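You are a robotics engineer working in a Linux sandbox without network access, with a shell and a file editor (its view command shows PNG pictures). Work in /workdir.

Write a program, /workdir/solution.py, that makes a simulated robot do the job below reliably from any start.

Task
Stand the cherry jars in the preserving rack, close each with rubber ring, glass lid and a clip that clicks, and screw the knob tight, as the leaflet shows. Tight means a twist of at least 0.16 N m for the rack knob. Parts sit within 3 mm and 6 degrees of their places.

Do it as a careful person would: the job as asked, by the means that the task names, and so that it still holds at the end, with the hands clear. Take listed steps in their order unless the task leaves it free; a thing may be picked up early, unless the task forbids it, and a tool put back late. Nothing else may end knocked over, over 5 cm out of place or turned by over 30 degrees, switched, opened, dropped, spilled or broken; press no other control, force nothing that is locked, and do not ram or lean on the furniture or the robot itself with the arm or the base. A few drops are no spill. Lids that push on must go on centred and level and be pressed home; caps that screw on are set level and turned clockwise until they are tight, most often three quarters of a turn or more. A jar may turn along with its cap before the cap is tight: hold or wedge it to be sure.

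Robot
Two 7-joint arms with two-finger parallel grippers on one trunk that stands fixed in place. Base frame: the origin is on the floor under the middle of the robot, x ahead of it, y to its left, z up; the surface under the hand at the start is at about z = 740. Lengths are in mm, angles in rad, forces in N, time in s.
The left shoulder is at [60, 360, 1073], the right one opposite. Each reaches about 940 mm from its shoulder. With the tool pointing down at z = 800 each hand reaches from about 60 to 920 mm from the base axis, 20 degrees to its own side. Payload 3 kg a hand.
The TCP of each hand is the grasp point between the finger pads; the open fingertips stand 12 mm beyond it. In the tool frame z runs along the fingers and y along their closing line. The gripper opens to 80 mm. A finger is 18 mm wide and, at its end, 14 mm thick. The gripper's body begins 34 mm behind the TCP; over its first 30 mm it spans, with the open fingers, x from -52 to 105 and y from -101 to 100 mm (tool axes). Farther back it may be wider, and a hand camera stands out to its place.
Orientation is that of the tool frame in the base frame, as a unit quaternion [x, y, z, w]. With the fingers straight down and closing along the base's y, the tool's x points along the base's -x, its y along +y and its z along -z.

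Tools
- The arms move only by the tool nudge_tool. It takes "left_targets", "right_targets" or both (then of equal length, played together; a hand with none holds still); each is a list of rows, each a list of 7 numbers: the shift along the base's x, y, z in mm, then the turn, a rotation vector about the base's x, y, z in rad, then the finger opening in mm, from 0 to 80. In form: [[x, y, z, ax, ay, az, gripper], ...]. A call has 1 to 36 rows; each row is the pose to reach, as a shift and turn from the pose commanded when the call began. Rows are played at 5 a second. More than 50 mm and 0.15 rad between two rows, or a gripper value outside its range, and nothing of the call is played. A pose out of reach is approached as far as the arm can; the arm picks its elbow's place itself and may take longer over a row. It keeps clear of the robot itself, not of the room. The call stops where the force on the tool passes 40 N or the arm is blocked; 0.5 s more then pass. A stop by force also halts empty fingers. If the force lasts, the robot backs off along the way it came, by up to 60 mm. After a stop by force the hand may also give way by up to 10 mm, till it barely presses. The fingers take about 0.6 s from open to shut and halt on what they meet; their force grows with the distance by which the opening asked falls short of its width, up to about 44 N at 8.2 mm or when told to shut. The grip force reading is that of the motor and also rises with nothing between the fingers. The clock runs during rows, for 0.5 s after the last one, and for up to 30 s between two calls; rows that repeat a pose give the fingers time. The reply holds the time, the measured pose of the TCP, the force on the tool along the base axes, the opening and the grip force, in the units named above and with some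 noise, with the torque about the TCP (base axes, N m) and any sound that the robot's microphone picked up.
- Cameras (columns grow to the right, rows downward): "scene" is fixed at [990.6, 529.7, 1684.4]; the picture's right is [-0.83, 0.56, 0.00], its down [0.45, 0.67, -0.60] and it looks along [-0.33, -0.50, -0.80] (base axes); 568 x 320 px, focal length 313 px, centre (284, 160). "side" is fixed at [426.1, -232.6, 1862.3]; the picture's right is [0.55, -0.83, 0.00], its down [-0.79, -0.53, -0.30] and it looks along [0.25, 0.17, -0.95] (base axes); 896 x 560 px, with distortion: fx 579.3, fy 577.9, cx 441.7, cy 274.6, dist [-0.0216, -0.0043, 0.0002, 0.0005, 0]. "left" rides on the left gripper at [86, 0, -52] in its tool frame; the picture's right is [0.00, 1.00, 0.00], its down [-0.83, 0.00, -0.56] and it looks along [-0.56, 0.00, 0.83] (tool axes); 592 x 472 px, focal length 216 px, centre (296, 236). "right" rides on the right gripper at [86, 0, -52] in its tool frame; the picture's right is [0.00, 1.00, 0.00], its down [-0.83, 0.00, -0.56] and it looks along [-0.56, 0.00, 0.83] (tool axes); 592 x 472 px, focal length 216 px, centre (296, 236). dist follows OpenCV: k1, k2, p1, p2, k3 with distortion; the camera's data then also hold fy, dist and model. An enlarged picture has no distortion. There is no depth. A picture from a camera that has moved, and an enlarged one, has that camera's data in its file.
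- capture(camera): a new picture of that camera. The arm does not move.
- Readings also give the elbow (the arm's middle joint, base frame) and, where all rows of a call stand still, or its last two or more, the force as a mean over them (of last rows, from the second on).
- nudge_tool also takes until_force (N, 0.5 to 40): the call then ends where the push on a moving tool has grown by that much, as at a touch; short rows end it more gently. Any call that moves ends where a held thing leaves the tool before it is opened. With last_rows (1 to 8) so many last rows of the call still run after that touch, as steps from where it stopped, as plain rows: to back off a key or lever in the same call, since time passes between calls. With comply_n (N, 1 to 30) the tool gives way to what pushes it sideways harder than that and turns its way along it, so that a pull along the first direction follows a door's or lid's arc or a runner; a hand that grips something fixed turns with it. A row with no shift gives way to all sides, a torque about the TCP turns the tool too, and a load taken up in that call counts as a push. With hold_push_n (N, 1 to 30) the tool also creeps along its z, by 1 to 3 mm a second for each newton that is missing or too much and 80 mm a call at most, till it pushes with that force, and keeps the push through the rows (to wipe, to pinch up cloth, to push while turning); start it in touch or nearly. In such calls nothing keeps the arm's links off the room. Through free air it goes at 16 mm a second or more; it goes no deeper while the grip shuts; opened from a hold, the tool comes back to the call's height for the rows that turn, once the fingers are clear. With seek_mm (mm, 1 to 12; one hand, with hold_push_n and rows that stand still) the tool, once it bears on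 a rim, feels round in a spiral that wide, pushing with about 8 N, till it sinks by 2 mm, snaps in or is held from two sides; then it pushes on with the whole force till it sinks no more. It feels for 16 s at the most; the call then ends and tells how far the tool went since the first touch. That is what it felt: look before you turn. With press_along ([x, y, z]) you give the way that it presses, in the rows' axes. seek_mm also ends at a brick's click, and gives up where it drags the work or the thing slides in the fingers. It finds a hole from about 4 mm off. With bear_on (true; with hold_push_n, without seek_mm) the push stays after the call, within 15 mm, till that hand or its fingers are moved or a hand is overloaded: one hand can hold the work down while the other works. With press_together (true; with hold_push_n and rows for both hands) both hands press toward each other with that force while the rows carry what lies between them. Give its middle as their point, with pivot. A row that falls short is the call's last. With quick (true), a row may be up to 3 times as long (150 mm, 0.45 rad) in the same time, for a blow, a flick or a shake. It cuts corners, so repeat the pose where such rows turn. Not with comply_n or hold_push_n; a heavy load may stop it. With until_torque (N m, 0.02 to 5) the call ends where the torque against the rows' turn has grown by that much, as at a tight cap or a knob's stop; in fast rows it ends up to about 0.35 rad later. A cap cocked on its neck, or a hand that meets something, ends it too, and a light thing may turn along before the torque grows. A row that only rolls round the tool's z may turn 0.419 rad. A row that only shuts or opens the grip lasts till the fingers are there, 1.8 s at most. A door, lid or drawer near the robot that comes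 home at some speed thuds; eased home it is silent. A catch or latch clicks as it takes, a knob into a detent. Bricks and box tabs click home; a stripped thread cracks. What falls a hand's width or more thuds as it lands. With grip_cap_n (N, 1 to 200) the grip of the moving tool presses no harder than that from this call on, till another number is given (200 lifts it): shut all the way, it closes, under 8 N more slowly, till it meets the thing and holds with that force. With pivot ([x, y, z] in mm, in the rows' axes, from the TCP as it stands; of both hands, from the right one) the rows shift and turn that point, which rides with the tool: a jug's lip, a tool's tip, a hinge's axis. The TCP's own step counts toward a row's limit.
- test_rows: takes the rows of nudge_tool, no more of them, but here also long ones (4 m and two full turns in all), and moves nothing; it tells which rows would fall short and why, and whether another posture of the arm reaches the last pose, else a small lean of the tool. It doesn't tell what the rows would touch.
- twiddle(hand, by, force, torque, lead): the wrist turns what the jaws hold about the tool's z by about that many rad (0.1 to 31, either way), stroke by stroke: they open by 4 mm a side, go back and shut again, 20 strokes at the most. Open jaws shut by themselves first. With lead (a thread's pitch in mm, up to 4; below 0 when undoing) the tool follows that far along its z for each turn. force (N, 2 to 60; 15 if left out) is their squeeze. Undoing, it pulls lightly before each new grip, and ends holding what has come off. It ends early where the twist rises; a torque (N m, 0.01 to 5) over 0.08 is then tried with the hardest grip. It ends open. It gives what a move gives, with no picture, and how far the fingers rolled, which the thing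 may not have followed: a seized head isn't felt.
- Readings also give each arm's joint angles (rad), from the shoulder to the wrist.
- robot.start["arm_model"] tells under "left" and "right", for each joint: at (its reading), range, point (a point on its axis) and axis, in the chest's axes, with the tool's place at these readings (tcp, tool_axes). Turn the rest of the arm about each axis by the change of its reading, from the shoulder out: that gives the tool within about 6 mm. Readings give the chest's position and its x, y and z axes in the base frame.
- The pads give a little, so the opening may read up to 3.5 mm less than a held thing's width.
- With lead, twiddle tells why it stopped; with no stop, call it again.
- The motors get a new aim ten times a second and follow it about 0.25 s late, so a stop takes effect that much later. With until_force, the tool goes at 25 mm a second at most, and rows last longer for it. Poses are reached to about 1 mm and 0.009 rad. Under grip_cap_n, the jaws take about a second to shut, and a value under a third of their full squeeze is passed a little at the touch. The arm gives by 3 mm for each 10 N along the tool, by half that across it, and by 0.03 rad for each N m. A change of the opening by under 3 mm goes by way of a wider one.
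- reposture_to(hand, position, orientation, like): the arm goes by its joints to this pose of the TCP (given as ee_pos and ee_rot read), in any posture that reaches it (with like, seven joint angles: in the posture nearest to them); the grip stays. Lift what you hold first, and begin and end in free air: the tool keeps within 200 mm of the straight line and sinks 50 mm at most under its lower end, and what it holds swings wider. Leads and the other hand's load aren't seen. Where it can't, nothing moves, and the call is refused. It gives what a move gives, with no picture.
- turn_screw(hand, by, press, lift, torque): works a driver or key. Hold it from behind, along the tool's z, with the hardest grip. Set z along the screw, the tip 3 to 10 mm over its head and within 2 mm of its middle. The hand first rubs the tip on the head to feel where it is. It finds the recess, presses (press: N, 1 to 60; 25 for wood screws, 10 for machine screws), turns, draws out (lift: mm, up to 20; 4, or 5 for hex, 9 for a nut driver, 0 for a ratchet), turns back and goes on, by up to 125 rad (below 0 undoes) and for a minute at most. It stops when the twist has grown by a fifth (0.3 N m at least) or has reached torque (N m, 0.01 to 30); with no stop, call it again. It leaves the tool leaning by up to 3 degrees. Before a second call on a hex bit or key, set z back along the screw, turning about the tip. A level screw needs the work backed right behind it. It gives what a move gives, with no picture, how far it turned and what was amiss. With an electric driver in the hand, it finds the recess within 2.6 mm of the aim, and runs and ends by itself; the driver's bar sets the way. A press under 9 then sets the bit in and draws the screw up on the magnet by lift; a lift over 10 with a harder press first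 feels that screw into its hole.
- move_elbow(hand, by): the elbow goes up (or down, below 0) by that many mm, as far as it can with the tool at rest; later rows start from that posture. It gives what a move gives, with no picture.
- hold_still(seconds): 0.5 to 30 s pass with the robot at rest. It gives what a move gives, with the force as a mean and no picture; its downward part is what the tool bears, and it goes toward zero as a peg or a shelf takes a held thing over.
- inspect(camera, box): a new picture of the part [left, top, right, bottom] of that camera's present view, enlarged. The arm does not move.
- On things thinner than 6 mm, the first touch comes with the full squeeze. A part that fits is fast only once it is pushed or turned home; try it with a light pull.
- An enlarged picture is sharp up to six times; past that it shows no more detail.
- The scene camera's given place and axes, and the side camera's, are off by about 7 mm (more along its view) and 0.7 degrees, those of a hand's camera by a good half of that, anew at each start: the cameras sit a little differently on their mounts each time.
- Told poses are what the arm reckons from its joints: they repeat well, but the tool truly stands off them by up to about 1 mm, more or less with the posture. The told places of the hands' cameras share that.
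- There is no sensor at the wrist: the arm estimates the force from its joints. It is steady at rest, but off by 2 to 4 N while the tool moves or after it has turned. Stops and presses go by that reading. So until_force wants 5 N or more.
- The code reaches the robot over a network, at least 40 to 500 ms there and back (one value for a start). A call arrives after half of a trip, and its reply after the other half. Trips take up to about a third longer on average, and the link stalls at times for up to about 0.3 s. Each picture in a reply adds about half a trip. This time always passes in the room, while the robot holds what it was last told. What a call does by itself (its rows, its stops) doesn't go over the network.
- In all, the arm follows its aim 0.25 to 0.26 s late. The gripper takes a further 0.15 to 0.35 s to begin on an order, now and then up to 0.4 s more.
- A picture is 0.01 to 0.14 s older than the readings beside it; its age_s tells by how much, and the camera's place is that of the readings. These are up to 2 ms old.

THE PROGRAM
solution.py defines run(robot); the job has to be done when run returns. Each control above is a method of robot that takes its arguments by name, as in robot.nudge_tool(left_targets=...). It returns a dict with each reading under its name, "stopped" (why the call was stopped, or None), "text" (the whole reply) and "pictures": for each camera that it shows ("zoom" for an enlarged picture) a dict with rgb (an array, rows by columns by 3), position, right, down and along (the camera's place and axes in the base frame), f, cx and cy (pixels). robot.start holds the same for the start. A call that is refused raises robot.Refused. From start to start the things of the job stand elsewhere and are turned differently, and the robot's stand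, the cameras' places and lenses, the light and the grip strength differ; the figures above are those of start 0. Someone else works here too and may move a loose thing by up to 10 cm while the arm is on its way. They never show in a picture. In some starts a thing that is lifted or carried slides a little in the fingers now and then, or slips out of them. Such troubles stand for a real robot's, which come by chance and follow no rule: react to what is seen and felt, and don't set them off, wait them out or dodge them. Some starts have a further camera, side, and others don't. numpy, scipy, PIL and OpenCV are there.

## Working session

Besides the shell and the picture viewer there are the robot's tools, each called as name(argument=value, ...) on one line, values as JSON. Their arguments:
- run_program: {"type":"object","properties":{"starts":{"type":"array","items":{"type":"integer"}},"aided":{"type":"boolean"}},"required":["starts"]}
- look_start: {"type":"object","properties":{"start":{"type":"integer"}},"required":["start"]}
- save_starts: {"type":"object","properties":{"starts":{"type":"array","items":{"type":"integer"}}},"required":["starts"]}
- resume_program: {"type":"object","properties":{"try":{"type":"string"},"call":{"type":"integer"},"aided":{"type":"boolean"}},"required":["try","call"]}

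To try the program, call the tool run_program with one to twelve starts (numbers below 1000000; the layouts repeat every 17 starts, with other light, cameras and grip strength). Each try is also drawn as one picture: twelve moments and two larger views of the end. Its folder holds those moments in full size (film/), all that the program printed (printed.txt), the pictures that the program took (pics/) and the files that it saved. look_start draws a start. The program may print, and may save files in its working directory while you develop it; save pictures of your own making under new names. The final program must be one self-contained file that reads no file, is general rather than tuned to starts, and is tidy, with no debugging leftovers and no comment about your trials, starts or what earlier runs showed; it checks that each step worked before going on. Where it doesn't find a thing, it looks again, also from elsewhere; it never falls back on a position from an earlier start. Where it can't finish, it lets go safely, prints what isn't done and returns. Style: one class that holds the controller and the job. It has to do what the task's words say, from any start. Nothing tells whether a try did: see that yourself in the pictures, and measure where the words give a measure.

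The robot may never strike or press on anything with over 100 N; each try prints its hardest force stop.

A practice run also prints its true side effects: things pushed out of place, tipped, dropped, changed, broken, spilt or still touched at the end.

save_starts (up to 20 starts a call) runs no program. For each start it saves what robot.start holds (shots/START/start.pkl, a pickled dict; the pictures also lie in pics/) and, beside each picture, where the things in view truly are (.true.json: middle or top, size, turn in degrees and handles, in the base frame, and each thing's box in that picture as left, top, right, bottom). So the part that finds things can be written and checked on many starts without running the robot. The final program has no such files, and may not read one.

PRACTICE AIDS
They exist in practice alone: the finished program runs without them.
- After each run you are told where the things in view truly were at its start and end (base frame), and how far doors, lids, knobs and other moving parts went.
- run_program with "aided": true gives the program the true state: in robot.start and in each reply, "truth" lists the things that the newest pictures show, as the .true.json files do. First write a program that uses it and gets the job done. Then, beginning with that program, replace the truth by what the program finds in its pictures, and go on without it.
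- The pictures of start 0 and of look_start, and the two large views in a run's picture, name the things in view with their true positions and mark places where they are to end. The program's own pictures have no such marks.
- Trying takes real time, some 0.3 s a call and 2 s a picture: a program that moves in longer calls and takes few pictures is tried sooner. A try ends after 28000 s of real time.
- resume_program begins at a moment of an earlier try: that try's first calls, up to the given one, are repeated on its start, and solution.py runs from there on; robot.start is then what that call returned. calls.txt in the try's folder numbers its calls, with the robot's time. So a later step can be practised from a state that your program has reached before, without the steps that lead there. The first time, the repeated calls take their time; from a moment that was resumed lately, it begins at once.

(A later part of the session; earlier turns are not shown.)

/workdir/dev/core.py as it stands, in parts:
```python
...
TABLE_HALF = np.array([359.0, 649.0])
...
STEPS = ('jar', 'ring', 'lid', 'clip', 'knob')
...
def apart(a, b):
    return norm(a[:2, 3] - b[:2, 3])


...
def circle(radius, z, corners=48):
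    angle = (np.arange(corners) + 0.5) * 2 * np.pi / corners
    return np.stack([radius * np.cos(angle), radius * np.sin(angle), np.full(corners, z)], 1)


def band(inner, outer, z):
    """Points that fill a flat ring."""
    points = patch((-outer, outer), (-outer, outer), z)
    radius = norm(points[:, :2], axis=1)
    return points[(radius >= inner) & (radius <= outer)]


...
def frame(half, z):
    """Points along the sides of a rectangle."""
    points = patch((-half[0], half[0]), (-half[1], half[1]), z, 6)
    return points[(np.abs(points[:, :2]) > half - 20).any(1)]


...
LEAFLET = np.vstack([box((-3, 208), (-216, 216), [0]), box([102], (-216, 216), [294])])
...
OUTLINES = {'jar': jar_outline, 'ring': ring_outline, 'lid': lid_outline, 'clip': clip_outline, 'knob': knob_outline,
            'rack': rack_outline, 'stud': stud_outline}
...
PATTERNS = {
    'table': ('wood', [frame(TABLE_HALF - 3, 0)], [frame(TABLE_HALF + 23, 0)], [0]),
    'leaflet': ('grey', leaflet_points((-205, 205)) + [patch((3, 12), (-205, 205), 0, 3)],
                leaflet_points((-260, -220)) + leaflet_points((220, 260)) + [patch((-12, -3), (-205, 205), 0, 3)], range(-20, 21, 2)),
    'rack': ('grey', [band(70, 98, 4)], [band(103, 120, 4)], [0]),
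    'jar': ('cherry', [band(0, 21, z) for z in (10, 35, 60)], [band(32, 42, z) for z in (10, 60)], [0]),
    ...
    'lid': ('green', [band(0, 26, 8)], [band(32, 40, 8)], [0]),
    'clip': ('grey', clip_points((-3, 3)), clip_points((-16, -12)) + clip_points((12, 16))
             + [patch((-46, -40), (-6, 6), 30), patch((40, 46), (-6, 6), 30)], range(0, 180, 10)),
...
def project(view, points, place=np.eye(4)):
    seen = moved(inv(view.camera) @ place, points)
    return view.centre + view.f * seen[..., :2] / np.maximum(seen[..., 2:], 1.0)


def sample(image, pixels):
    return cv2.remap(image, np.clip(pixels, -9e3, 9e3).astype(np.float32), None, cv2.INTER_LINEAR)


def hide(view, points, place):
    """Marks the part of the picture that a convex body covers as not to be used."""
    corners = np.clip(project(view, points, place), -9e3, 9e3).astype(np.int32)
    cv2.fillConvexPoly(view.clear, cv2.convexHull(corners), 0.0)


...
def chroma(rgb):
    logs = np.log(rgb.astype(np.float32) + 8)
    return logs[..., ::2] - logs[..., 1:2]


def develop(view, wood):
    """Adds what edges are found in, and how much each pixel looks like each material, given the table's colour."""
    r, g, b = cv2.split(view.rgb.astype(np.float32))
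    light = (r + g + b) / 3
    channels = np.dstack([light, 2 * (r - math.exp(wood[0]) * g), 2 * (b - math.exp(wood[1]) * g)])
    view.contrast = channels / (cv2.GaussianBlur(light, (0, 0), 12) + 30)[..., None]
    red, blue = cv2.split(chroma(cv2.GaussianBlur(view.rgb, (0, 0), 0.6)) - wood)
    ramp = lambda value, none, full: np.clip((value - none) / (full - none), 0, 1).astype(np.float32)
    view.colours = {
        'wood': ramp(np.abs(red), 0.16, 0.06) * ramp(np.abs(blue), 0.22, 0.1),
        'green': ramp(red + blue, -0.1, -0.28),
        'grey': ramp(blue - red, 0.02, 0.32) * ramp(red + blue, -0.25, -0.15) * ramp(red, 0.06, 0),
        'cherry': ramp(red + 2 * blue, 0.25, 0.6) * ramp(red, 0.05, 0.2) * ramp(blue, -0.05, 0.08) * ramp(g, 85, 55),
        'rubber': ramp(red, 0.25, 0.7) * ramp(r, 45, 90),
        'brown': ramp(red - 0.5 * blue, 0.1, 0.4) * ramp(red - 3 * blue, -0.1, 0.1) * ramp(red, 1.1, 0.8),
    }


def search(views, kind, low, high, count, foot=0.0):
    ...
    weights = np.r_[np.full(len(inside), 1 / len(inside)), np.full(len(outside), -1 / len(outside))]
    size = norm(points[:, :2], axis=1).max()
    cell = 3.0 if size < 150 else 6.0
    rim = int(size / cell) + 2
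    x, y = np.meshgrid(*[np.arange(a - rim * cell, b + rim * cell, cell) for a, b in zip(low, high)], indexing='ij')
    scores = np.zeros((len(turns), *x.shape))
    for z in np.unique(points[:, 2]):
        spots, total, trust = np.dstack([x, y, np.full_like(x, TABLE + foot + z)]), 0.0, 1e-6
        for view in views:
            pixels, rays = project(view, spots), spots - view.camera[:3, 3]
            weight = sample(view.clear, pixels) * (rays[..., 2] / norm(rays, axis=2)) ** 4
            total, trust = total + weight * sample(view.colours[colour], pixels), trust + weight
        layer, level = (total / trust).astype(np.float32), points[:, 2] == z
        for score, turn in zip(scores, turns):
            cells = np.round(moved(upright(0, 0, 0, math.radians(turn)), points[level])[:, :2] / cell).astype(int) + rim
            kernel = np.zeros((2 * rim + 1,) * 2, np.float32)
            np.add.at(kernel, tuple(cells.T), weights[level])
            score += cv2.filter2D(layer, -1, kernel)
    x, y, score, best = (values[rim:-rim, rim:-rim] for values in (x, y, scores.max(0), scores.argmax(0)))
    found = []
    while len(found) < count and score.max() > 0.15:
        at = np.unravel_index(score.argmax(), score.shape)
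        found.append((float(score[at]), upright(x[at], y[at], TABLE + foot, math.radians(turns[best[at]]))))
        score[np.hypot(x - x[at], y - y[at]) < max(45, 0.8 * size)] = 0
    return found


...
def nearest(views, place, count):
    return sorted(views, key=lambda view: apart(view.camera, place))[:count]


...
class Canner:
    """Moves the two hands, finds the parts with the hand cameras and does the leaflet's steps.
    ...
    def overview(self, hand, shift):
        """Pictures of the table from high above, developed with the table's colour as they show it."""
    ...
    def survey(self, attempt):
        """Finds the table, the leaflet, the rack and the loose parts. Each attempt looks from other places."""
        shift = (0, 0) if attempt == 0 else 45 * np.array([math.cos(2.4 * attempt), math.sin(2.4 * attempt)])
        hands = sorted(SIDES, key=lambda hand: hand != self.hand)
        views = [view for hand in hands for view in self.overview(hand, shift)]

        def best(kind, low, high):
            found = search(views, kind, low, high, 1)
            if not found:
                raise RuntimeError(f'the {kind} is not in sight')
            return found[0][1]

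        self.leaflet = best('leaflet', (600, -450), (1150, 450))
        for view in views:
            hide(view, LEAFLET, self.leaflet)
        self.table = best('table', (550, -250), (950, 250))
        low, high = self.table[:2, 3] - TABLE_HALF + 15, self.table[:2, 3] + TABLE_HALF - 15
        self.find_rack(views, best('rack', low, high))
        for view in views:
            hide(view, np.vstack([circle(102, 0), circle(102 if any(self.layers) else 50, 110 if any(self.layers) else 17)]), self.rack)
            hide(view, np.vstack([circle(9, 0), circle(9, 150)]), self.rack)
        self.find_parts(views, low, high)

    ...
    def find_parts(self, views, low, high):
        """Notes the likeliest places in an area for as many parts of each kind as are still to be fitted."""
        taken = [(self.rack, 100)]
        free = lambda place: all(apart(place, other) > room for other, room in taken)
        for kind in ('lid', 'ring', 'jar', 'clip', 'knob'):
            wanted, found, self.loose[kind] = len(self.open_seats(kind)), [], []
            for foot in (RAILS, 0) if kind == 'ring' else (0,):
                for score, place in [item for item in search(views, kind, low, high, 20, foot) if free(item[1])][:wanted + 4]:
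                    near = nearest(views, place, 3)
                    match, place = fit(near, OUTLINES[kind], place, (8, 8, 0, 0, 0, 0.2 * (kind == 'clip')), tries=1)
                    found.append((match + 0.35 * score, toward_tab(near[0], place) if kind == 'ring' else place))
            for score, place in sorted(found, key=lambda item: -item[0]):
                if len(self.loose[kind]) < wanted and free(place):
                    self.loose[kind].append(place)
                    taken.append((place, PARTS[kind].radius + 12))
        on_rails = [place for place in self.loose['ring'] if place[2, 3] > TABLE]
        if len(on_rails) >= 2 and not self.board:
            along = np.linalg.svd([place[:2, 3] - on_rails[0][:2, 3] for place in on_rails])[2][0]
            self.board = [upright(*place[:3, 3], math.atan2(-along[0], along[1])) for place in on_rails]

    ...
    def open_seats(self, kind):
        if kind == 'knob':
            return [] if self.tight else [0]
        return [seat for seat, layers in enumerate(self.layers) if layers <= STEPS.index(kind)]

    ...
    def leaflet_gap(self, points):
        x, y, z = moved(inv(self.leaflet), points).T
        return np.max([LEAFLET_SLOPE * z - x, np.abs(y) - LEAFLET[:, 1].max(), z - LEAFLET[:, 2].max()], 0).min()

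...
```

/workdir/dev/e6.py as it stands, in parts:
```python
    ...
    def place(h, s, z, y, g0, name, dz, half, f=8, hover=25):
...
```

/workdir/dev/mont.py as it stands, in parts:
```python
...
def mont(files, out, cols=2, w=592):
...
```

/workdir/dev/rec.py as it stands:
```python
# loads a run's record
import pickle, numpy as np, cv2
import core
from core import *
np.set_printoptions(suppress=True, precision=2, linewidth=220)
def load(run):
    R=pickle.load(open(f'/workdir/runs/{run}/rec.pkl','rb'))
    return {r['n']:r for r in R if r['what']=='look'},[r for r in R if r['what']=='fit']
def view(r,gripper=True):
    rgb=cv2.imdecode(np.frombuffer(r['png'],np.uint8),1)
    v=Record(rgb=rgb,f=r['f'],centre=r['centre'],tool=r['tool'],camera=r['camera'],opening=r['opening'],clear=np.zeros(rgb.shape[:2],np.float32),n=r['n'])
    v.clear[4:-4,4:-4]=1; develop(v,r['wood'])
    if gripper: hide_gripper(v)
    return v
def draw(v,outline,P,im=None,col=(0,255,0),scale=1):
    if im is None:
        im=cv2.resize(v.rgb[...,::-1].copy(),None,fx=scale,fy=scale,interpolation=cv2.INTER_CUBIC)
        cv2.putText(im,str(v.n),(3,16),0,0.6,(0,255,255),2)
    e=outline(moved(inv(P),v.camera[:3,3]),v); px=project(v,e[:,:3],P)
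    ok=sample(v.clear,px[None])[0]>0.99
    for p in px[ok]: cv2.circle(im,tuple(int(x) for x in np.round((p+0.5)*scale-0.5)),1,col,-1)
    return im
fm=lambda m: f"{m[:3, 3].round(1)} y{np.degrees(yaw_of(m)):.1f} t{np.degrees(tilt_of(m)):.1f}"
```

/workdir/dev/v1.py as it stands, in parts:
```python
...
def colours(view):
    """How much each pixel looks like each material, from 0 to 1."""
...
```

```bash
cd /workdir/dev; python3 - <<'EOF'
import re
h=open('head.py').read(); j=open('job.py').read()
h=h.replace("""    ramp = lambda value, none, full: np.clip((value - none) / (full - none), 0, 1).astype(np.float32)
    view.colours = {
""","""    ramp = lambda value, none, full: np.clip((value - none) / (full - none), 0, 1).astype(np.float32)
    around = cv2.medianBlur(view.rgb, 35)
    unlike = np.abs(np.log((light + 20) / (around.mean(2) + 20))) + 1.5 * norm(chroma(view.rgb) - chroma(around), axis=2)
    view.colours = {
        'steel': ramp(unlike, 0.15, 0.5) * ramp(red + blue, -0.3, -0.2) * ramp(red, 0.4, 0.25),
""")
h=h.replace("""    'clip': ('grey', clip""","""    'clip': ('steel', clip""")
j=j.replace("""        views = [view for hand in hands for view in self.overview(hand, shift)]

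        def best""","""        self.map_table([view for hand in hands for view in self.overview(hand, shift)])

    def map_table(self, views):
        def best""")
j=j.replace("""            hide(view, LEAFLET, self.leaflet)
""","""            hide(view, LEAFLET * [1, 1.06, 1], self.leaflet)
""")
j=j.replace("TABLE_HALF + 15, self.table[:2, 3] + TABLE_HALF - 15","TABLE_HALF + 25, self.table[:2, 3] + TABLE_HALF - 25")
j=j.replace("""        free = lambda place: all(apart(place, other) > room for other, room in taken)""","""        free = lambda place: self.leaflet_gap([place[:3, 3]]) > 5 and all(apart(place, other) > room for other, room in taken)""")
open('head.py','w').write(h); open('job.py','w').write(j)
EOF
cat head.py job.py > core.py
cat > sv2.py <<'EOF'
# ranks the candidates of stored surveys
import sys, glob, time
from rec import *
start=pickle.load(open('/workdir/shots/0/start.pkl','rb'))
_fit,_search=core.fit,core.search
def one(path):
    S=pickle.load(open(path,'rb')); J=Canner(Record(start=start)); J.layers=S['looks'][0]['layers']
    views=[view(r) for r in S['looks']]; C={k:[] for k in STEPS}; SC={}
    def search(v,kind,*a):
        r=_search(v,kind,*a)
        for s,p in r: SC[id(p)]=(s,p)
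        return r
    def fit(v,o,p,*a,**k):
        q,P=_fit(v,o,p,*a,**k); kind=o.__name__[:-8]
        if kind in C: C[kind].append((q,SC[id(p)][0],P))
        return q,P
    core.fit,core.search=fit,search; t=time.time(); J.map_table(views); out=''
    for k in STEPS:
        if not J.open_seats(k): continue
        ok=lambda P:any(apart(P,T)<10 for T in S['true'][k])
        chosen=lambda P:any(apart(P,T)<8 for T in J.loose[k])
        T=[c for c in C[k] if chosen(c[2])]; F=[c for c in C[k] if not chosen(c[2])]
        key=lambda c:c[0]+0.35*c[1]
        best={}
        T=[max((c for c in T if apart(c[2],P)<8),key=key) for P in J.loose[k]]
        w=min(T,key=key) if T else (0,0,0); b=max(F,key=key) if F else (0,0,0)
        out+=f" | {k[:4]} {sum(ok(P) for P in J.loose[k])}/{len(J.loose[k])}/{len(J.open_seats(k))} {w[0]:.2f},{w[1]:.2f} > {b[0]:.2f},{b[1]:.2f}"+('!' if key(w)-key(b)<0.12 else '')
    print(path[8:-4].ljust(9),out,f'{time.time()-t:.0f}s',flush=True)
    return J,views,C
if __name__=='__main__':
    for a in sys.argv[1:]:
        for p in sorted(glob.glob(f'surveys/{a}.pkl')): one(p)
EOF
export OMP_NUM_THREADS=1; (python3 sv2.py '012_40_*' '012_4[1-6]_0' '010*0' '011_1_0' > o1.txt &  python3 sv2.py '012_3?_0' '011_1?_0' '011_[29]_0' > o2.txt; wait); cat o1.txt o2.txt
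```

```text
012_40_0   | jar 4/4/4 0.51,0.48 > 0.00,0.00 | ring 4/4/4 0.79,0.25 > 0.54,0.19 | lid 4/4/4 0.70,0.74 > 0.00,0.00 | clip 4/4/4 0.62,0.58 > 0.41,0.39 | knob 0/1/1 0.69,0.83 > 0.41,0.40 17s
012_40_1   | ring 4/4/4 0.76,0.23 > 0.60,0.21 | lid 4/4/4 0.69,0.61 > 0.00,0.00 | clip 4/4/4 0.59,0.56 > 0.37,0.48 | knob 0/1/1 0.71,0.81 > 0.46,0.29 15s
012_40_2   | clip 4/4/4 0.65,0.51 > 0.31,0.60 | knob 0/1/1 0.69,0.75 > 0.41,0.43 10s
012_40_3   | clip 4/4/4 0.63,0.54 > 0.38,0.62 | knob 0/1/1 0.69,0.79 > 0.44,0.28 10s
012_40_4   | clip 3/3/3 0.65,0.61 > 0.35,0.54 | knob 0/1/1 0.68,0.80 > 0.35,0.46 10s
012_40_5   | clip 1/1/1 0.68,0.74 > 0.34,0.53 | knob 0/1/1 0.72,0.77 > 0.40,0.32 9s
012_40_6   | clip 1/1/1 0.59,0.62 > 0.32,0.63 | knob 0/1/1 0.71,0.81 > 0.35,0.38 9s
012_41_0   | jar 4/4/4 0.47,0.64 > 0.00,0.00 | ring 4/4/4 0.85,0.59 > 0.57,0.43 | lid 4/4/4 0.65,0.96 > 0.00,0.00 | clip 4/4/4 0.60,0.63 > 0.50,0.66! | knob 1/1/1 0.76,0.76 > 0.41,0.44 19s
012_42_0   | jar 4/4/4 0.51,0.52 > 0.00,0.00 | ring 4/4/4 0.70,0.71 > 0.52,0.42 | lid 1/4/4 0.57,0.95 > 0.00,0.00 | clip 0/4/4 0.65,0.62 > 0.41,0.76 | knob 0/1/1 0.59,0.89 > 0.43,0.36 19s
012_43_0   | jar 4/4/4 0.53,0.37 > 0.00,0.00 | ring 4/4/4 0.73,0.52 > 0.59,0.47 | lid 4/4/4 0.60,0.95 > 0.00,0.00 | clip 4/4/4 0.56,0.70 > 0.42,0.44 | knob 1/1/1 0.63,0.86 > 0.29,0.26 20s
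012_44_0   | jar 4/4/4 0.50,0.34 > 0.00,0.00 | ring 4/4/4 0.75,0.80 > 0.54,0.50 | lid 4/4/4 0.56,0.93 > 0.28,0.17 | clip 4/4/4 0.61,0.66 > 0.42,0.45 | knob 1/1/1 0.64,0.79 > 0.30,0.43 20s
012_46_0   | jar 4/4/4 0.48,0.47 > 0.00,0.00 | ring 4/4/4 0.74,0.77 > 0.35,0.22 | lid 0/4/4 0.68,0.95 > 0.00,0.00 | clip 0/4/4 0.62,0.63 > 0.43,0.66 | knob 0/1/1 0.68,0.77 > 0.48,0.45 22s
010_3_0    | jar 3/4/4 0.50,0.64 > 0.00,0.00 | ring 4/4/4 0.83,0.59 > 0.46,0.16 | lid 4/4/4 0.64,0.85 > 0.00,0.00 | clip 3/4/4 0.49,0.67 > 0.50,0.46! | knob 1/1/1 0.72,0.56 > 0.40,0.41 21s
011_1_0    | jar 4/4/4 0.44,0.63 > 0.00,0.00 | ring 0/4/4 0.71,0.64 > 0.43,0.16 | lid 0/4/4 0.56,0.95 > 0.31,0.16 | clip 0/4/4 0.62,0.67 > 0.49,0.44 | knob 0/1/1 0.72,0.87 > 0.35,0.35 24s
012_34_0   | jar 3/4/4 0.46,0.55 > 0.00,0.00 | ring 4/4/4 0.75,0.65 > 0.38,0.19 | lid 4/4/4 0.60,0.91 > 0.00,0.00 | clip 4/4/4 0.61,0.47 > 0.44,0.45 | knob 1/1/1 0.61,0.74 > 0.36,0.39 18s
012_35_0   | jar 4/4/4 0.46,0.51 > 0.00,0.00 | ring 4/4/4 0.74,0.56 > 0.39,0.19 | lid 4/4/4 0.63,0.96 > 0.00,0.00 | clip 4/4/4 0.64,0.57 > 0.43,0.70 | knob 1/1/1 0.71,0.67 > 0.38,0.44 19s
012_36_0   | jar 4/4/4 0.53,0.38 > 0.00,0.00 | ring 4/4/4 0.83,0.69 > 0.57,0.50 | lid 4/4/4 0.66,0.97 > 0.00,0.00 | clip 4/4/4 0.66,0.71 > 0.43,0.52 | knob 1/1/1 0.66,0.43 > 0.42,0.30 20s
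012_37_0   | jar 3/4/4 0.44,0.49 > 0.00,0.00 | ring 4/4/4 0.72,0.52 > 0.00,0.00 | lid 4/4/4 0.51,0.95 > 0.00,0.00 | clip 3/4/4 0.45,0.61 > 0.35,0.47 | knob 1/1/1 0.62,0.58 > 0.31,0.44 19s
012_38_0   | jar 4/4/4 0.45,0.36 > 0.00,0.00 | ring 4/4/4 0.70,0.33 > 0.55,0.36 | lid 4/4/4 0.53,0.84 > 0.00,0.00 | clip 4/4/4 0.62,0.55 > 0.51,0.51 | knob 0/1/1 0.36,0.39 > 0.28,0.46! 18s
012_39_0   | jar 4/4/4 0.47,0.20 > 0.00,0.00 | ring 4/4/4 0.80,0.25 > 0.48,0.28 | lid 4/4/4 0.61,0.97 > 0.00,0.00 | clip 4/4/4 0.58,0.43 > 0.47,0.42! | knob 1/1/1 0.74,0.52 > 0.35,0.34 18s
011_11_0   | jar 3/4/4 0.49,0.60 > 0.00,0.00 | ring 0/4/4 0.86,0.59 > 0.58,0.38 | lid 0/4/4 0.63,0.96 > 0.00,0.00 | clip 0/4/4 0.61,0.62 > 0.44,0.71 | knob 0/1/1 0.71,0.90 > 0.45,0.35 20s
011_13_0   | jar 4/4/4 0.50,0.54 > 0.00,0.00 | ring 4/4/4 0.82,0.71 > 0.40,0.19 | lid 4/4/4 0.61,0.94 > 0.00,0.00 | clip 4/4/4 0.62,0.60 > 0.39,0.67 | knob 1/1/1 0.67,0.81 > 0.44,0.25 19s
011_14_0   | jar 4/4/4 0.45,0.49 > 0.00,0.00 | ring 4/4/4 0.71,0.26 > 0.46,0.34 | lid 4/4/4 0.60,0.96 > 0.00,0.00 | clip 4/4/4 0.58,0.74 > 0.40,0.49 | knob 1/1/1 0.68,0.53 > 0.23,0.27 18s
011_16_0   | jar 4/4/4 0.50,0.19 > 0.00,0.00 | ring 4/4/4 0.71,0.60 > 0.55,0.37 | lid 4/4/4 0.58,0.81 > 0.00,0.00 | clip 4/4/4 0.60,0.48 > 0.46,0.48 | knob 1/1/1 0.68,0.81 > 0.37,0.31 21s
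011_17_0   | jar 4/4/4 0.45,0.46 > 0.00,0.00 | ring 4/4/4 0.85,0.54 > 0.43,0.16 | lid 3/4/4 0.64,0.89 > 0.00,0.00 | clip 0/4/4 0.62,0.65 > 0.57,0.39 | knob 0/1/1 0.73,0.65 > 0.40,0.41 20s
011_2_0    | jar 3/4/4 0.44,0.62 > 0.00,0.00 | ring 4/4/4 0.84,0.64 > 0.51,0.43 | lid 4/4/4 0.64,0.95 > 0.00,0.00 | clip 4/4/4 0.60,0.71 > 0.48,0.49 | knob 1/1/1 0.73,0.35 > 0.39,0.33 22s
011_9_0    | jar 4/4/4 0.48,0.54 > 0.00,0.00 | ring 0/4/4 0.76,0.67 > 0.58,0.47 | lid 1/4/4 0.58,0.95 > 0.00,0.00 | clip 0/4/4 0.64,0.56 > 0.47,0.45 | knob 0/1/1 0.64,0.87 > 0.41,0.47 21s
```

```bash
cd /workdir/dev; cat > sv3.py <<'EOF'
from sv2 import *; from mont import mont
ims=[]
for a in sys.argv[1:]:
    name,kind=a.split(':'); J,views,C=one(f'surveys/{name}.pkl'); S=pickle.load(open(f'surveys/{name}.pkl','rb'))
    print(kind,[fm(P) for P in J.loose[kind]],'TRUE',[fm(P) for P in S['true'][kind]][::2]); print([(round(q,2),round(s,2),P[:2,3].round()) for q,s,P in C[kind]])
    T=[P for P in S['true'][kind] if all(apart(P,Q)>10 for Q in J.loose[kind])]
    P=T[0] if T else min((c for c in C[kind] if any(apart(c[2],Q)<3 for Q in J.loose[kind])),key=lambda c:c[0]+c[1])[2]
    for v in nearest(views,P,2):
        c=project(v,[0,0,20],P).astype(int); x,y=np.clip(c-[74,59],0,[592-148,472-118])
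        im=v.rgb[y:y+118,x:x+148,::-1]; col=(v.colours[PATTERNS[kind][0]]*(0.5+0.5*v.clear)*255).astype(np.uint8)[y:y+118,x:x+148]
        ims+= [cv2.resize(im,None,fx=4,fy=4,interpolation=cv2.INTER_CUBIC),cv2.resize(cv2.cvtColor(col,8),None,fx=4,fy=4)]
mont(ims,'m.png',4,340)
EOF
python3 sv3.py 012_38_0:knob 012_37_0:clip 010_3_0:clip 012_39_0:jar 011_16_0:jar 012_39_0:ring | cut -c1-420
```

```text
012_38_0   | jar 4/4/4 0.45,0.36 > 0.00,0.00 | ring 4/4/4 0.70,0.33 > 0.55,0.36 | lid 4/4/4 0.53,0.84 > 0.00,0.00 | clip 4/4/4 0.62,0.55 > 0.51,0.51 | knob 0/1/1 0.36,0.39 > 0.28,0.46! 19s
knob ['[ 365.9 -583.   740. ] y-0.0 t0.0'] TRUE ['[ 744.6 -464.7  739.6] y15.4 t0.0']
[(0.28, 0.46, array([ 261., -474.])), (0.36, 0.39, array([ 366., -583.])), (0.3, 0.37, array([ 285., -706.])), (0.3, 0.34, array([ 365., -334.])), (0.29, 0.33, array([ 264., -370.]))]
012_37_0   | jar 3/4/4 0.44,0.49 > 0.00,0.00 | ring 4/4/4 0.72,0.52 > 0.00,0.00 | lid 4/4/4 0.51,0.95 > 0.00,0.00 | clip 3/4/4 0.45,0.61 > 0.35,0.47 | knob 1/1/1 0.62,0.58 > 0.31,0.44 21s
clip ['[447.2 182.  740. ] y79.7 t0.0', '[702.9 379.9 740. ] y161.0 t0.0', '[549.1 283.9 740. ] y16.3 t0.0', '[397.9  18.6 740. ] y89.2 t0.0'] TRUE ['[548.1 288.3 739.9] y16.3 t0.0', '[703.3 383.1 740. ] y161.9 t0.0', '[446.9 184.9 739.9] y78.9 t0.0', '[385.3  20.  740.1] y88.2 t0.0']
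[(0.63, 0.64, array([447., 182.])), (0.45, 0.61, array([398.,  19.])), (0.61, 0.59, array([703., 380.])), (0.57, 0.59, array([549., 284.])), (0.3, 0.52, array([334., 421.])), (0.35, 0.47, array([331., 598.])), (0.31, 0.46, array([328.,  28.])), (0.33, 0.4, array([ 332., -607.]))]
010_3_0    | jar 3/4/4 0.50,0.64 > 0.00,0.00 | ring 4/4/4 0.83,0.59 > 0.46,0.16 | lid 4/4/4 0.64,0.85 > 0.00,0.00 | clip 3/4/4 0.49,0.67 > 0.50,0.46! | knob 1/1/1 0.72,0.56 > 0.40,0.41 22s
clip ['[446.3 183.7 740. ] y79.7 t0.0', '[701.6 383.4 740. ] y161.2 t0.0', '[547.8 286.7 740. ] y16.7 t0.0', '[396.5  22.1 740. ] y87.9 t0.0'] TRUE ['[549.7 287.9 739.4] y16.1 t0.0', '[447.2 185.2 739.2] y78.8 t0.0']
[(0.38, 0.72, array([ 969., -326.])), (0.74, 0.68, array([446., 184.])), (0.49, 0.67, array([397.,  22.])), (0.65, 0.61, array([548., 287.])), (0.4, 0.58, array([ 923., -315.])), (0.68, 0.57, array([702., 383.])), (0.33, 0.53, array([352., 632.])), (0.5, 0.46, array([1011., -485.]))]
012_39_0   | jar 4/4/4 0.47,0.20 > 0.00,0.00 | ring 4/4/4 0.80,0.25 > 0.48,0.28 | lid 4/4/4 0.61,0.97 > 0.00,0.00 | clip 4/4/4 0.58,0.43 > 0.47,0.42! | knob 1/1/1 0.74,0.52 > 0.35,0.34 20s
jar ['[592.5 288.8 740. ] y0.0 t0.0', '[493. 422. 740.] y0.0 t0.0', '[428.9 236.8 740. ] y-0.0 t0.0', '[341.2 317.  740. ] y0.0 t0.0'] TRUE ['[491.8 420.6 740.6] y-0.0 t0.0', '[591.3 286.7 740.4] y-0.0 t0.0', '[338.7 314.8 740.1] y-0.0 t0.0', '[427.9 235.9 739.6] y-0.0 t0.0']
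[(0.51, 0.43, array([592., 289.])), (0.48, 0.42, array([493., 422.])), (0.43, 0.33, array([429., 237.])), (0.47, 0.2, array([341., 317.]))]
011_16_0   | jar 4/4/4 0.50,0.19 > 0.00,0.00 | ring 4/4/4 0.71,0.60 > 0.55,0.37 | lid 4/4/4 0.58,0.81 > 0.00,0.00 | clip 4/4/4 0.60,0.48 > 0.46,0.48 | knob 1/1/1 0.68,0.81 > 0.37,0.31 21s
jar ['[695.8 162.6 740. ] y0.0 t0.0', '[652.5 352.6 740. ] y0.0 t0.0', '[513.6  52.9 740. ] y0.0 t0.0', '[827.6  37.5 740. ] y0.0 t0.0'] TRUE ['[516.1  52.1 739.7] y-0.0 t0.0', '[699.1 162.7 739.9] y-0.0 t0.0', '[700.6 113.6 740.3] y-40.5 t0.0']
[(0.45, 0.43, array([514.,  53.])), (0.49, 0.43, array([653., 353.])), (0.52, 0.39, array([696., 163.])), (0.5, 0.19, array([828.,  37.]))]
012_39_0   | jar 4/4/4 0.47,0.20 > 0.00,0.00 | ring 4/4/4 0.80,0.25 > 0.48,0.28 | lid 4/4/4 0.61,0.97 > 0.00,0.00 | clip 4/4/4 0.58,0.43 > 0.47,0.42! | knob 1/1/1 0.74,0.52 > 0.35,0.34 19s
ring ['[ 374.1 -247.1  756. ] y1.0 t0.0', '[ 361.1 -395.6  756. ] y-21.0 t0.0', '[ 367.7 -321.4  756. ] y-3.0 t0.0', '[ 380.5 -172.1  756. ] y-9.0 t0.0'] TRUE ['[ 359.4 -395.3  755.8] y-21.0 t0.0', '[ 366.  -320.8  755.2] y-1.0 t0.0', '[ 377.8 -173.1  756.1] y-9.0 t0.0', '[684.5 -76.8 740. ] y88.0 t0.0', '[ 379.3 -171.6  755.5] y-18.0 t0.0', '[ 629.8 -135.6  739.9] y43.0 t0.0', '[ 371.2 -248.3  756.1] y1.0 t0.0', '[ 
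[(0.79, 0.3, array([ 361., -396.])), (0.79, 0.3, array([ 368., -321.])), (0.8, 0.25, array([ 381., -172.])), (0.82, 0.24, array([ 374., -247.])), (0.48, 0.28, array([ 355., -401.])), (0.47, 0.27, array([ 362., -323.])), (0.47, 0.22, array([ 370., -251.])), (0.63, 0.17, array([ 378., -178.]))]
```

View /workdir/dev/m.png

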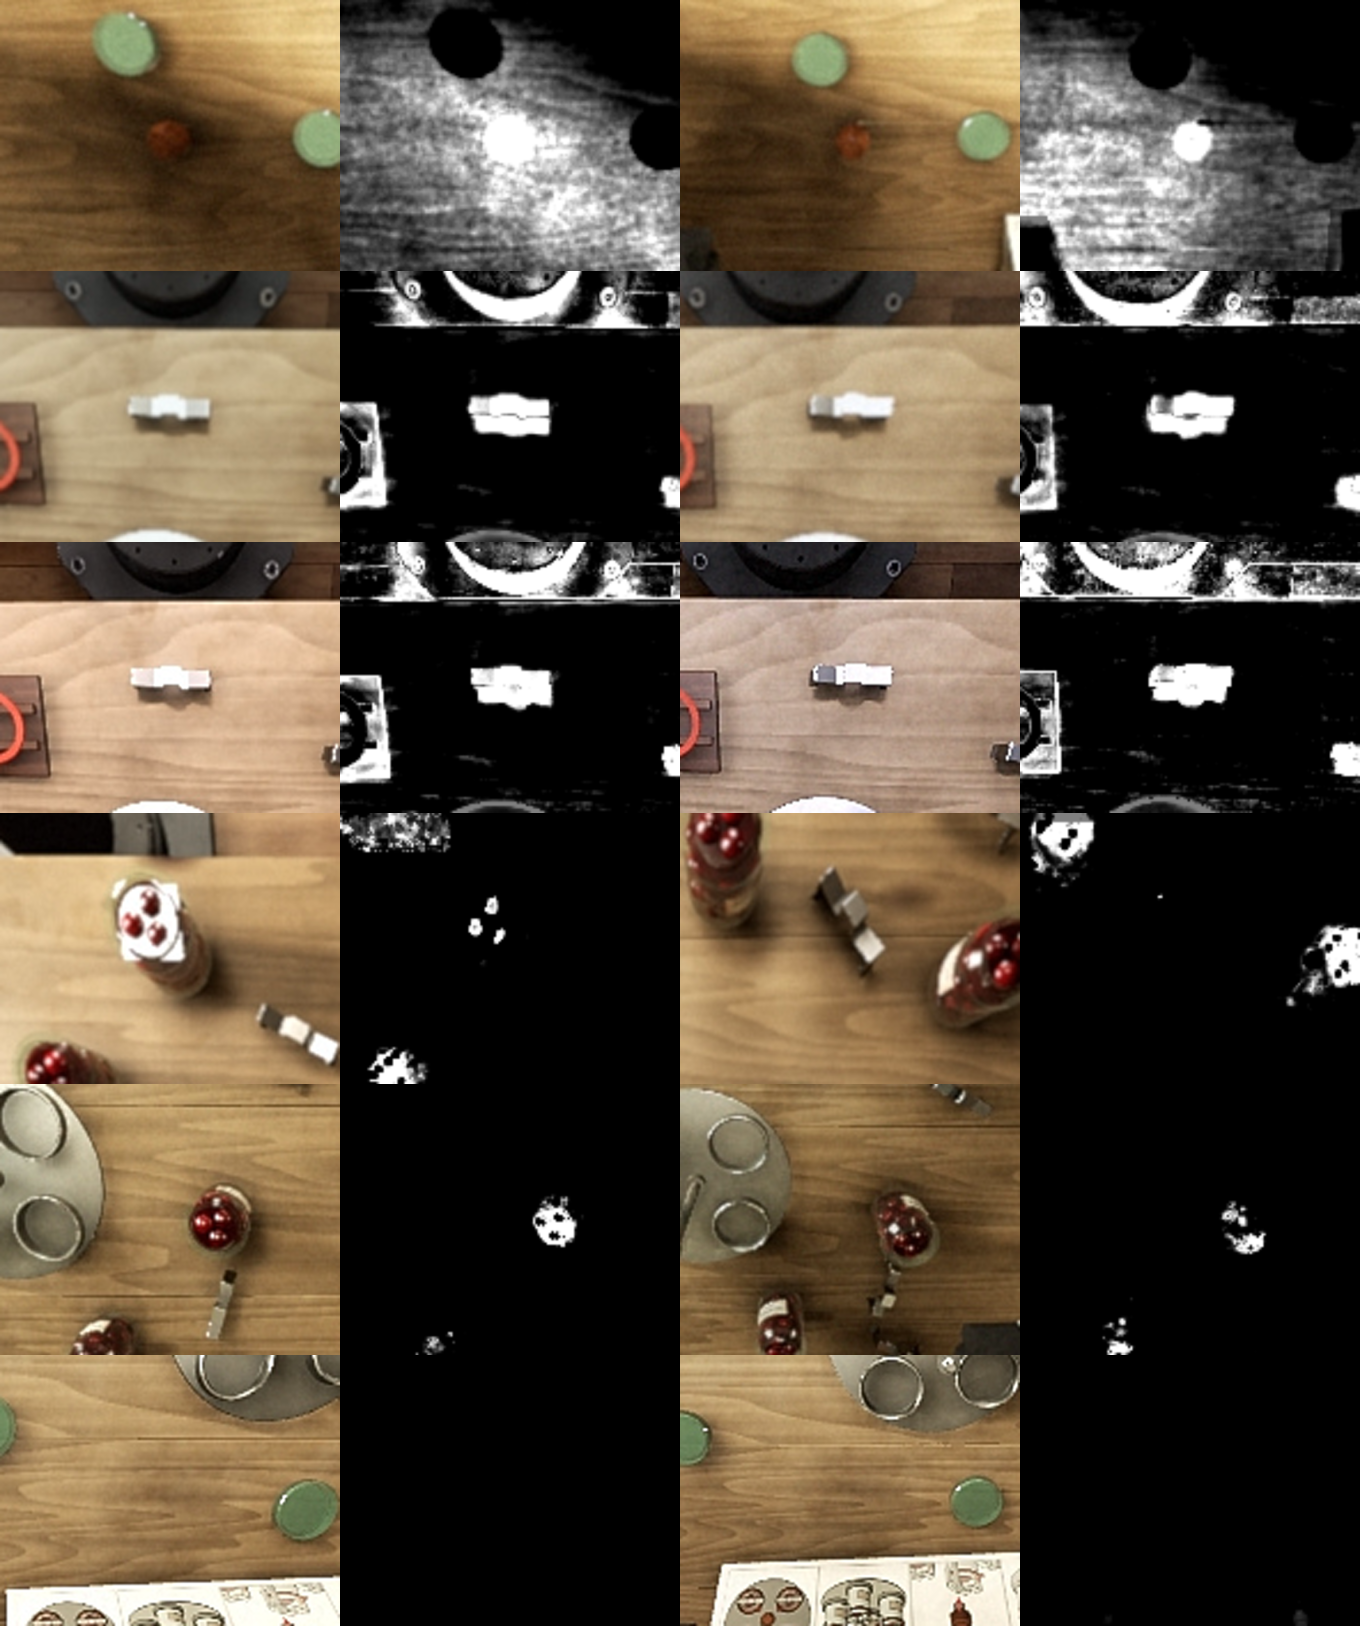

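```bash
cd /workdir/dev; cat > sv4.py <<'EOF'
from rec import *; import glob
for p in sorted(glob.glob('surveys/*_0.pkl')):
    S=pickle.load(open(p,'rb')); views=[view(r) for r in S['looks']]; out=p[8:-6].ljust(7)
    for kind,ins,outs in (('ring',band(23,26.5,3),band(31,36,2)),('knob',band(0,11,41),band(25,32,30))):
        T=[P for P in S['true'][kind] if kind!='ring' or P[2,3]>750]
        if not T: out+=' '*58; continue
        v=nearest(views,T[0],1)[0]; w=[r['wood'] for r in S['looks'] if r['n']==v.n][0]
        q,P=fit([v],OUTLINES[kind],T[0],(6,6,0,0,0,0),tries=1)
        rgb=cv2.GaussianBlur(v.rgb,(0,0),0.6); c=chroma(rgb)-w; a=cv2.medianBlur(v.rgb,35); cl=chroma(rgb)-chroma(a); 
        m=lambda im,pts: np.median(sample(im,project(v,pts,P)[None])[0],0)
        out+=f' | {kind} in {m(c,ins)} r{m(rgb,ins)[0]:.0f} out {m(c,outs)} r{m(rgb,outs)[0]:.0f} loc {m(cl,ins)}'
    print(out)
EOF
python3 sv4.py
```

```text
010_3   | ring in [0.63 0.19] r189 out [0.03 0.28] r110 loc [ 0.53 -0.06] | knob in [0.12 0.17] r181 out [-0.02  0.17] r142 loc [ 0.13 -0.  ]
011_11                                                                                                                     
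011_13  | ring in [0.62 0.06] r225 out [0.21 0.03] r108 loc [0.37 0.02] | knob in [ 0.36 -0.18] r166 out [ 0.06 -0.05] r115 loc [ 0.27 -0.12]
011_14  | ring in [0.47 0.03] r207 out [0.03 0.13] r125 loc [ 0.33 -0.06] | knob in [0.13 0.02] r160 out [-0.04  0.02] r134 loc [0.13 0.01]
011_16  | ring in [ 0.63 -0.07] r180 out [ 0.29 -0.16] r91 loc [0.32 0.07] | knob in [ 0.37 -0.32] r109 out [ 0.05 -0.13] r88 loc [ 0.29 -0.17]
011_17  | ring in [0.44 0.01] r208 out [0.02 0.08] r151 loc [ 0.37 -0.05]                                                          
011_1                                                                                                                      
011_2   | ring in [0.54 0.09] r168 out [0.04 0.17] r108 loc [ 0.41 -0.06] | knob in [0.12 0.05] r164 out [ 0.06 -0.01] r62 loc [-0.13  0.13]
011_9                                                                                                                      
012_34  | ring in [0.66 0.03] r181 out [0.12 0.11] r98 loc [ 0.51 -0.06] | knob in [ 0.25 -0.07] r175 out [ 0.05 -0.02] r135 loc [ 0.16 -0.04]
012_35  | ring in [ 0.54 -0.02] r236 out [0.1  0.02] r160 loc [ 0.37 -0.03] | knob in [ 0.46 -0.36] r137 out [ 0.12 -0.17] r113 loc [ 0.28 -0.19]
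012_36  | ring in [ 0.69 -0.01] r209 out [ 0.23 -0.06] r96 loc [0.39 0.03] | knob in [ 0.18 -0.1 ] r223 out [ 0.01 -0.09] r156 loc [0.05 0.01]
012_37  | ring in [0.55 0.05] r181 out [0.05 0.11] r114 loc [ 0.44 -0.04] | knob in [0.1  0.01] r184 out [-0.03  0.03] r151 loc [ 0.11 -0.02]
012_38  | ring in [ 0.59 -0.14] r227 out [ 0.34 -0.23] r126 loc [0.22 0.04] | knob in [ 0.53 -0.54] r73 out [ 0.18 -0.36] r50 loc [ 0.29 -0.17]
012_39  | ring in [ 0.5  -0.06] r224 out [ 0.16 -0.05] r132 loc [0.31 0.  ] | knob in [ 0.09 -0.07] r212 out [-0.08  0.04] r198 loc [ 0.12 -0.09]
012_40  | ring in [ 0.49 -0.02] r223 out [ 0.23 -0.04] r124 loc [0.21 0.06]                                                          
012_41  | ring in [0.66 0.05] r179 out [0.22 0.01] r75 loc [0.43 0.01] | knob in [ 0.26 -0.07] r152 out [-0.01  0.03] r124 loc [ 0.2  -0.06]
012_42  | ring in [0.88 0.03] r126 out [0.3  0.03] r38 loc [0.56 0.04]                                                          
012_43  | ring in [0.74 0.04] r153 out [ 0.26 -0.03] r59 loc [0.48 0.02] | knob in [ 0.31 -0.19] r81 out [-0.03 -0.02] r68 loc [ 0.27 -0.17]
012_44  | ring in [ 0.87 -0.07] r136 out [ 0.45 -0.16] r55 loc [0.38 0.06] | knob in [ 0.38 -0.25] r157 out [ 0.09 -0.12] r130 loc [ 0.25 -0.13]
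012_46  | ring in [0.8  0.04] r182 out [0.34 0.03] r77 loc [0.46 0.02]                                                          
```

```bash
cd /workdir/dev; python3 - <<'EOF'
h=open('head.py').read(); j=open('job.py').read()
def rep(s,a,b):
    assert s.count(a)==1,(s.count(a),a); return s.replace(a,b)
h=rep(h,'''def hide(view, points, place):
    """Marks the part of the picture that a convex body covers as not to be used."""
    corners = np.clip(project(view, points, place), -9e3, 9e3).astype(np.int32)
    cv2.fillConvexPoly(view.clear, cv2.convexHull(corners), 0.0)
''','''def covered(view, points, place):
    """The part of the picture that a convex body covers."""
    corners = np.clip(project(view, points, place), -9e3, 9e3).astype(np.int32)
    return cv2.fillConvexPoly(np.zeros_like(view.clear), cv2.convexHull(corners), 1.0)


def hide(view, points, place):
    view.clear *= 1 - covered(view, points, place)
''')
h=rep(h,"""    unlike = np.abs(np.log((light + 20) / (around.mean(2) + 20))) + 1.5 * norm(chroma(view.rgb) - chroma(around), axis=2)
""","""    brighter = np.log((light + 20) / (around.mean(2) + 20))
    unlike = np.maximum(brighter, -0.45 * brighter) + 1.5 * norm(chroma(view.rgb) - chroma(around), axis=2)
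""")
h=rep(h,"""        'brown': ramp(red - 0.5 * blue, 0.1, 0.4) * ramp""","""        'brown': np.sqrt(ramp(red - 0.5 * blue, 0.1, 0.8)) * ramp""")
h=rep(h,"score.max() > 0.15","score.max() > 0.07")
j=rep(j,"""        for view in views:
            hide(view, np.vstack([circle(102, 0)""","""        for view in views:
            view.clear *= covered(view, frame(TABLE_HALF - 8, 0), self.table)
            hide(view, np.vstack([circle(102, 0)""")
j=rep(j,"""match, place = fit(near, OUTLINES[kind], place, (8, 8, 0, 0, 0, 0.2 * (kind == 'clip')), tries=1)""",
"""match, place = fit(near, OUTLINES[kind], place, (10, 12, 0, 0, 0, 0.2 * (kind == 'clip')), tries=2)""")
j=rep(j,"[:wanted + 4]","[:wanted + 5]")
j=rep(j,"match + 0.35 * score","match + 0.25 * score")
open('head.py','w').write(h); open('job.py','w').write(j)
EOF
sed -i 's/0.35\*c/0.25*c/' sv2.py; cat head.py job.py > core.py; export OMP_NUM_THREADS=1; (python3 sv2.py '012_40_[035]' '012_4[1-6]_0' '010*0' '011_1_0' > o1.txt &  python3 sv2.py '012_3?_0' '011_1?_0' '011_[29]_0' > o2.txt; wait); cat o1.txt o2.txt
```

```text
012_40_0   | jar 4/4/4 0.51,0.48 > 0.00,0.00 | ring 4/4/4 0.79,0.25 > 0.54,0.19 | lid 4/4/4 0.63,0.95 > 0.00,0.00 | clip 4/4/4 0.62,0.50 > 0.46,0.37 | knob 0/1/1 0.70,0.66 > 0.49,0.33 35s
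012_40_3   | clip 4/4/4 0.63,0.56 > 0.39,0.43 | knob 0/1/1 0.69,0.65 > 0.33,0.17 15s
012_40_5   | clip 1/1/1 0.68,0.69 > 0.36,0.58 | knob 0/1/1 0.72,0.63 > 0.50,0.42 13s
012_41_0   | jar 4/4/4 0.47,0.64 > 0.00,0.00 | ring 4/4/4 0.85,0.59 > 0.57,0.43 | lid 4/4/4 0.65,0.96 > 0.31,0.11 | clip 4/4/4 0.60,0.61 > 0.50,0.50 | knob 1/1/1 0.76,0.64 > 0.46,0.36 37s
012_42_0   | jar 4/4/4 0.51,0.52 > 0.00,0.00 | ring 4/4/4 0.70,0.71 > 0.52,0.51 | lid 1/4/4 0.57,0.95 > 0.00,0.00 | clip 0/4/4 0.65,0.64 > 0.43,0.73 | knob 0/1/1 0.59,0.67 > 0.48,0.36 35s
012_43_0   | jar 4/4/4 0.49,0.54 > 0.00,0.00 | ring 4/4/4 0.73,0.52 > 0.59,0.47 | lid 4/4/4 0.61,0.95 > 0.00,0.00 | clip 4/4/4 0.56,0.66 > 0.47,0.40 | knob 1/1/1 0.63,0.62 > 0.30,0.19 34s
012_44_0   | jar 4/4/4 0.50,0.34 > 0.00,0.00 | ring 4/4/4 0.75,0.80 > 0.55,0.50 | lid 4/4/4 0.56,0.93 > 0.32,0.17 | clip 4/4/4 0.61,0.70 > 0.44,0.38 | knob 1/1/1 0.64,0.54 > 0.33,0.22 39s
012_46_0   | jar 4/4/4 0.47,0.49 > 0.00,0.00 | ring 4/4/4 0.74,0.77 > 0.40,0.21 | lid 0/4/4 0.68,0.95 > 0.38,0.09 | clip 0/4/4 0.60,0.74 > 0.46,0.48 | knob 0/1/1 0.68,0.58 > 0.47,0.23 37s
010_3_0    | jar 3/4/4 0.50,0.64 > 0.00,0.00 | ring 4/4/4 0.83,0.59 > 0.46,0.16 | lid 4/4/4 0.64,0.85 > 0.00,0.00 | clip 4/4/4 0.62,0.72 > 0.45,0.66 | knob 1/1/1 0.72,0.48 > 0.55,0.25 37s
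011_1_0    | jar 4/4/4 0.44,0.63 > 0.00,0.00 | ring 0/4/4 0.71,0.64 > 0.43,0.18 | lid 0/4/4 0.55,0.95 > 0.34,0.16 | clip 0/4/4 0.62,0.68 > 0.59,0.73! | knob 0/1/1 0.72,0.65 > 0.37,0.28 37s
012_34_0   | jar 3/4/4 0.46,0.55 > 0.00,0.00 | ring 4/4/4 0.75,0.65 > 0.41,0.19 | lid 4/4/4 0.60,0.91 > 0.00,0.00 | clip 4/4/4 0.61,0.55 > 0.49,0.29 | knob 1/1/1 0.61,0.56 > 0.41,0.23 36s
012_35_0   | jar 4/4/4 0.46,0.51 > 0.00,0.00 | ring 4/4/4 0.74,0.56 > 0.43,0.15 | lid 4/4/4 0.63,0.96 > 0.36,0.07 | clip 4/4/4 0.64,0.58 > 0.40,0.64 | knob 1/1/1 0.71,0.49 > 0.45,0.33 39s
012_36_0   | jar 4/4/4 0.53,0.38 > 0.00,0.00 | ring 4/4/4 0.83,0.69 > 0.57,0.50 | lid 4/4/4 0.66,0.97 > 0.42,0.09 | clip 4/4/4 0.66,0.78 > 0.41,0.37 | knob 1/1/1 0.68,0.56 > 0.40,0.21 39s
012_37_0   | jar 3/4/4 0.46,0.47 > 0.00,0.00 | ring 4/4/4 0.72,0.52 > 0.39,0.13 | lid 4/4/4 0.51,0.95 > 0.00,0.00 | clip 4/4/4 0.57,0.62 > 0.42,0.32 | knob 1/1/1 0.62,0.48 > 0.31,0.29 35s
012_38_0   | jar 4/4/4 0.45,0.36 > 0.32,0.09 | ring 4/4/4 0.70,0.33 > 0.55,0.37 | lid 4/4/4 0.53,0.84 > 0.36,0.14 | clip 4/4/4 0.61,0.61 > 0.52,0.54! | knob 1/1/1 0.66,0.35 > 0.37,0.26 42s
012_39_0   | jar 4/4/4 0.43,0.33 > 0.28,0.08 | ring 4/4/4 0.80,0.25 > 0.48,0.08 | lid 4/4/4 0.61,0.97 > 0.35,0.12 | clip 4/4/4 0.58,0.50 > 0.45,0.29 | knob 1/1/1 0.74,0.51 > 0.35,0.23 40s
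011_11_0   | jar 3/4/4 0.49,0.60 > 0.00,0.00 | ring 0/4/4 0.86,0.59 > 0.58,0.38 | lid 0/4/4 0.63,0.96 > 0.00,0.00 | clip 0/4/4 0.61,0.63 > 0.54,0.37 | knob 0/1/1 0.71,0.65 > 0.47,0.23 36s
011_13_0   | jar 4/4/4 0.50,0.54 > 0.00,0.00 | ring 4/4/4 0.82,0.71 > 0.44,0.19 | lid 4/4/4 0.61,0.94 > 0.37,0.10 | clip 4/4/4 0.62,0.61 > 0.40,0.38 | knob 1/1/1 0.67,0.55 > 0.40,0.31 35s
011_14_0   | jar 4/4/4 0.45,0.49 > 0.00,0.00 | ring 4/4/4 0.71,0.26 > 0.44,0.09 | lid 4/4/4 0.59,0.97 > 0.31,0.07 | clip 4/4/4 0.58,0.82 > 0.50,0.35 | knob 1/1/1 0.68,0.47 > 0.35,0.19 35s
011_16_0   | jar 4/4/4 0.50,0.19 > 0.00,0.00 | ring 4/4/4 0.71,0.60 > 0.55,0.37 | lid 4/4/4 0.56,0.89 > 0.37,0.09 | clip 4/4/4 0.61,0.54 > 0.46,0.42 | knob 1/1/1 0.68,0.59 > 0.39,0.25 37s
011_17_0   | jar 4/4/4 0.46,0.46 > 0.00,0.00 | ring 4/4/4 0.85,0.54 > 0.48,0.13 | lid 3/4/4 0.64,0.89 > 0.46,0.13 | clip 0/4/4 0.62,0.61 > 0.47,0.34 | knob 0/1/1 0.73,0.51 > 0.55,0.29 37s
011_2_0    | jar 3/4/4 0.44,0.62 > 0.00,0.00 | ring 4/4/4 0.84,0.64 > 0.51,0.43 | lid 4/4/4 0.64,0.95 > 0.00,0.00 | clip 4/4/4 0.60,0.77 > 0.42,0.51 | knob 1/1/1 0.73,0.49 > 0.37,0.24 35s
011_9_0    | jar 4/4/4 0.48,0.54 > 0.00,0.00 | ring 0/4/4 0.76,0.67 > 0.58,0.47 | lid 1/4/4 0.58,0.95 > 0.00,0.00 | clip 0/4/4 0.64,0.52 > 0.43,0.44 | knob 0/1/1 0.64,0.62 > 0.42,0.18 35s
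```

```bash
cd /workdir/dev; cat > sv5.py <<'EOF'
from sv2 import *; from mont import mont
ims=[]
for a in sys.argv[1:]:
    name,kind=a.split(':'); J,views,C=one(f'surveys/{name}.pkl')
    q,s,P=max((c for c in C[kind] if all(apart(c[2],Q)>8 for Q in J.loose[kind])),key=lambda c:c[0]+.25*c[1]); print(fm(P),fm(J.leaflet),fm(J.table))
    for v in nearest(views,P,3):
        c=project(v,[0,0,20],P).astype(int); x,y=np.clip(c-[74,59],0,[592-148,472-118])
        v.rgb=(v.rgb*(0.6+0.4*v.clear[...,None])).astype(np.uint8)
        ims+=[draw(v,OUTLINES[kind],P,scale=4)[4*y:4*y+472,4*x:4*x+592]]
mont(ims,'m.png',3,400)
EOF
python3 sv5.py 011_1_0:clip 012_38_0:clip 011_17_0:knob 012_41_0:clip | cut -c1-200
```

```text
011_1_0    | jar 4/4/4 0.44,0.63 > 0.00,0.00 | ring 0/4/4 0.71,0.64 > 0.43,0.18 | lid 0/4/4 0.55,0.95 > 0.34,0.16 | clip 0/4/4 0.62,0.68 > 0.59,0.73! | knob 0/1/1 0.72,0.65 > 0.37,0.28 37s
[1113.1  198.   740. ] y4.2 t0.0 [972. -24. 740.] y-4.0 t0.0 [832. -46. 740.] y-0.0 t0.0
012_38_0   | jar 4/4/4 0.45,0.36 > 0.32,0.09 | ring 4/4/4 0.70,0.33 > 0.55,0.37 | lid 4/4/4 0.53,0.84 > 0.36,0.14 | clip 4/4/4 0.61,0.61 > 0.52,0.54! | knob 1/1/1 0.66,0.35 > 0.37,0.26 40s
[ 389.7 -689.4  740. ] y89.5 t0.0 [852. -72. 740.] y2.0 t0.0 [ 592. -100.  740.] y-0.0 t0.0
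011_17_0   | jar 4/4/4 0.46,0.46 > 0.00,0.00 | ring 4/4/4 0.85,0.54 > 0.48,0.13 | lid 3/4/4 0.64,0.89 > 0.46,0.13 | clip 0/4/4 0.62,0.61 > 0.47,0.34 | knob 0/1/1 0.73,0.51 > 0.55,0.29 35s
[1138.7 -202.3  740. ] y-0.0 t0.0 [960.  12. 740.] y6.0 t0.0 [838.   2. 740.] y-0.0 t0.0
012_41_0   | jar 4/4/4 0.47,0.64 > 0.00,0.00 | ring 4/4/4 0.85,0.59 > 0.57,0.43 | lid 4/4/4 0.65,0.96 > 0.31,0.11 | clip 4/4/4 0.60,0.61 > 0.50,0.50 | knob 1/1/1 0.76,0.64 > 0.46,0.36 35s
[980.5 183.4 740. ] y10.9 t0.0 [852. -54. 740.] y2.0 t0.0 [730. -94. 740.] y-0.0 t0.0
```

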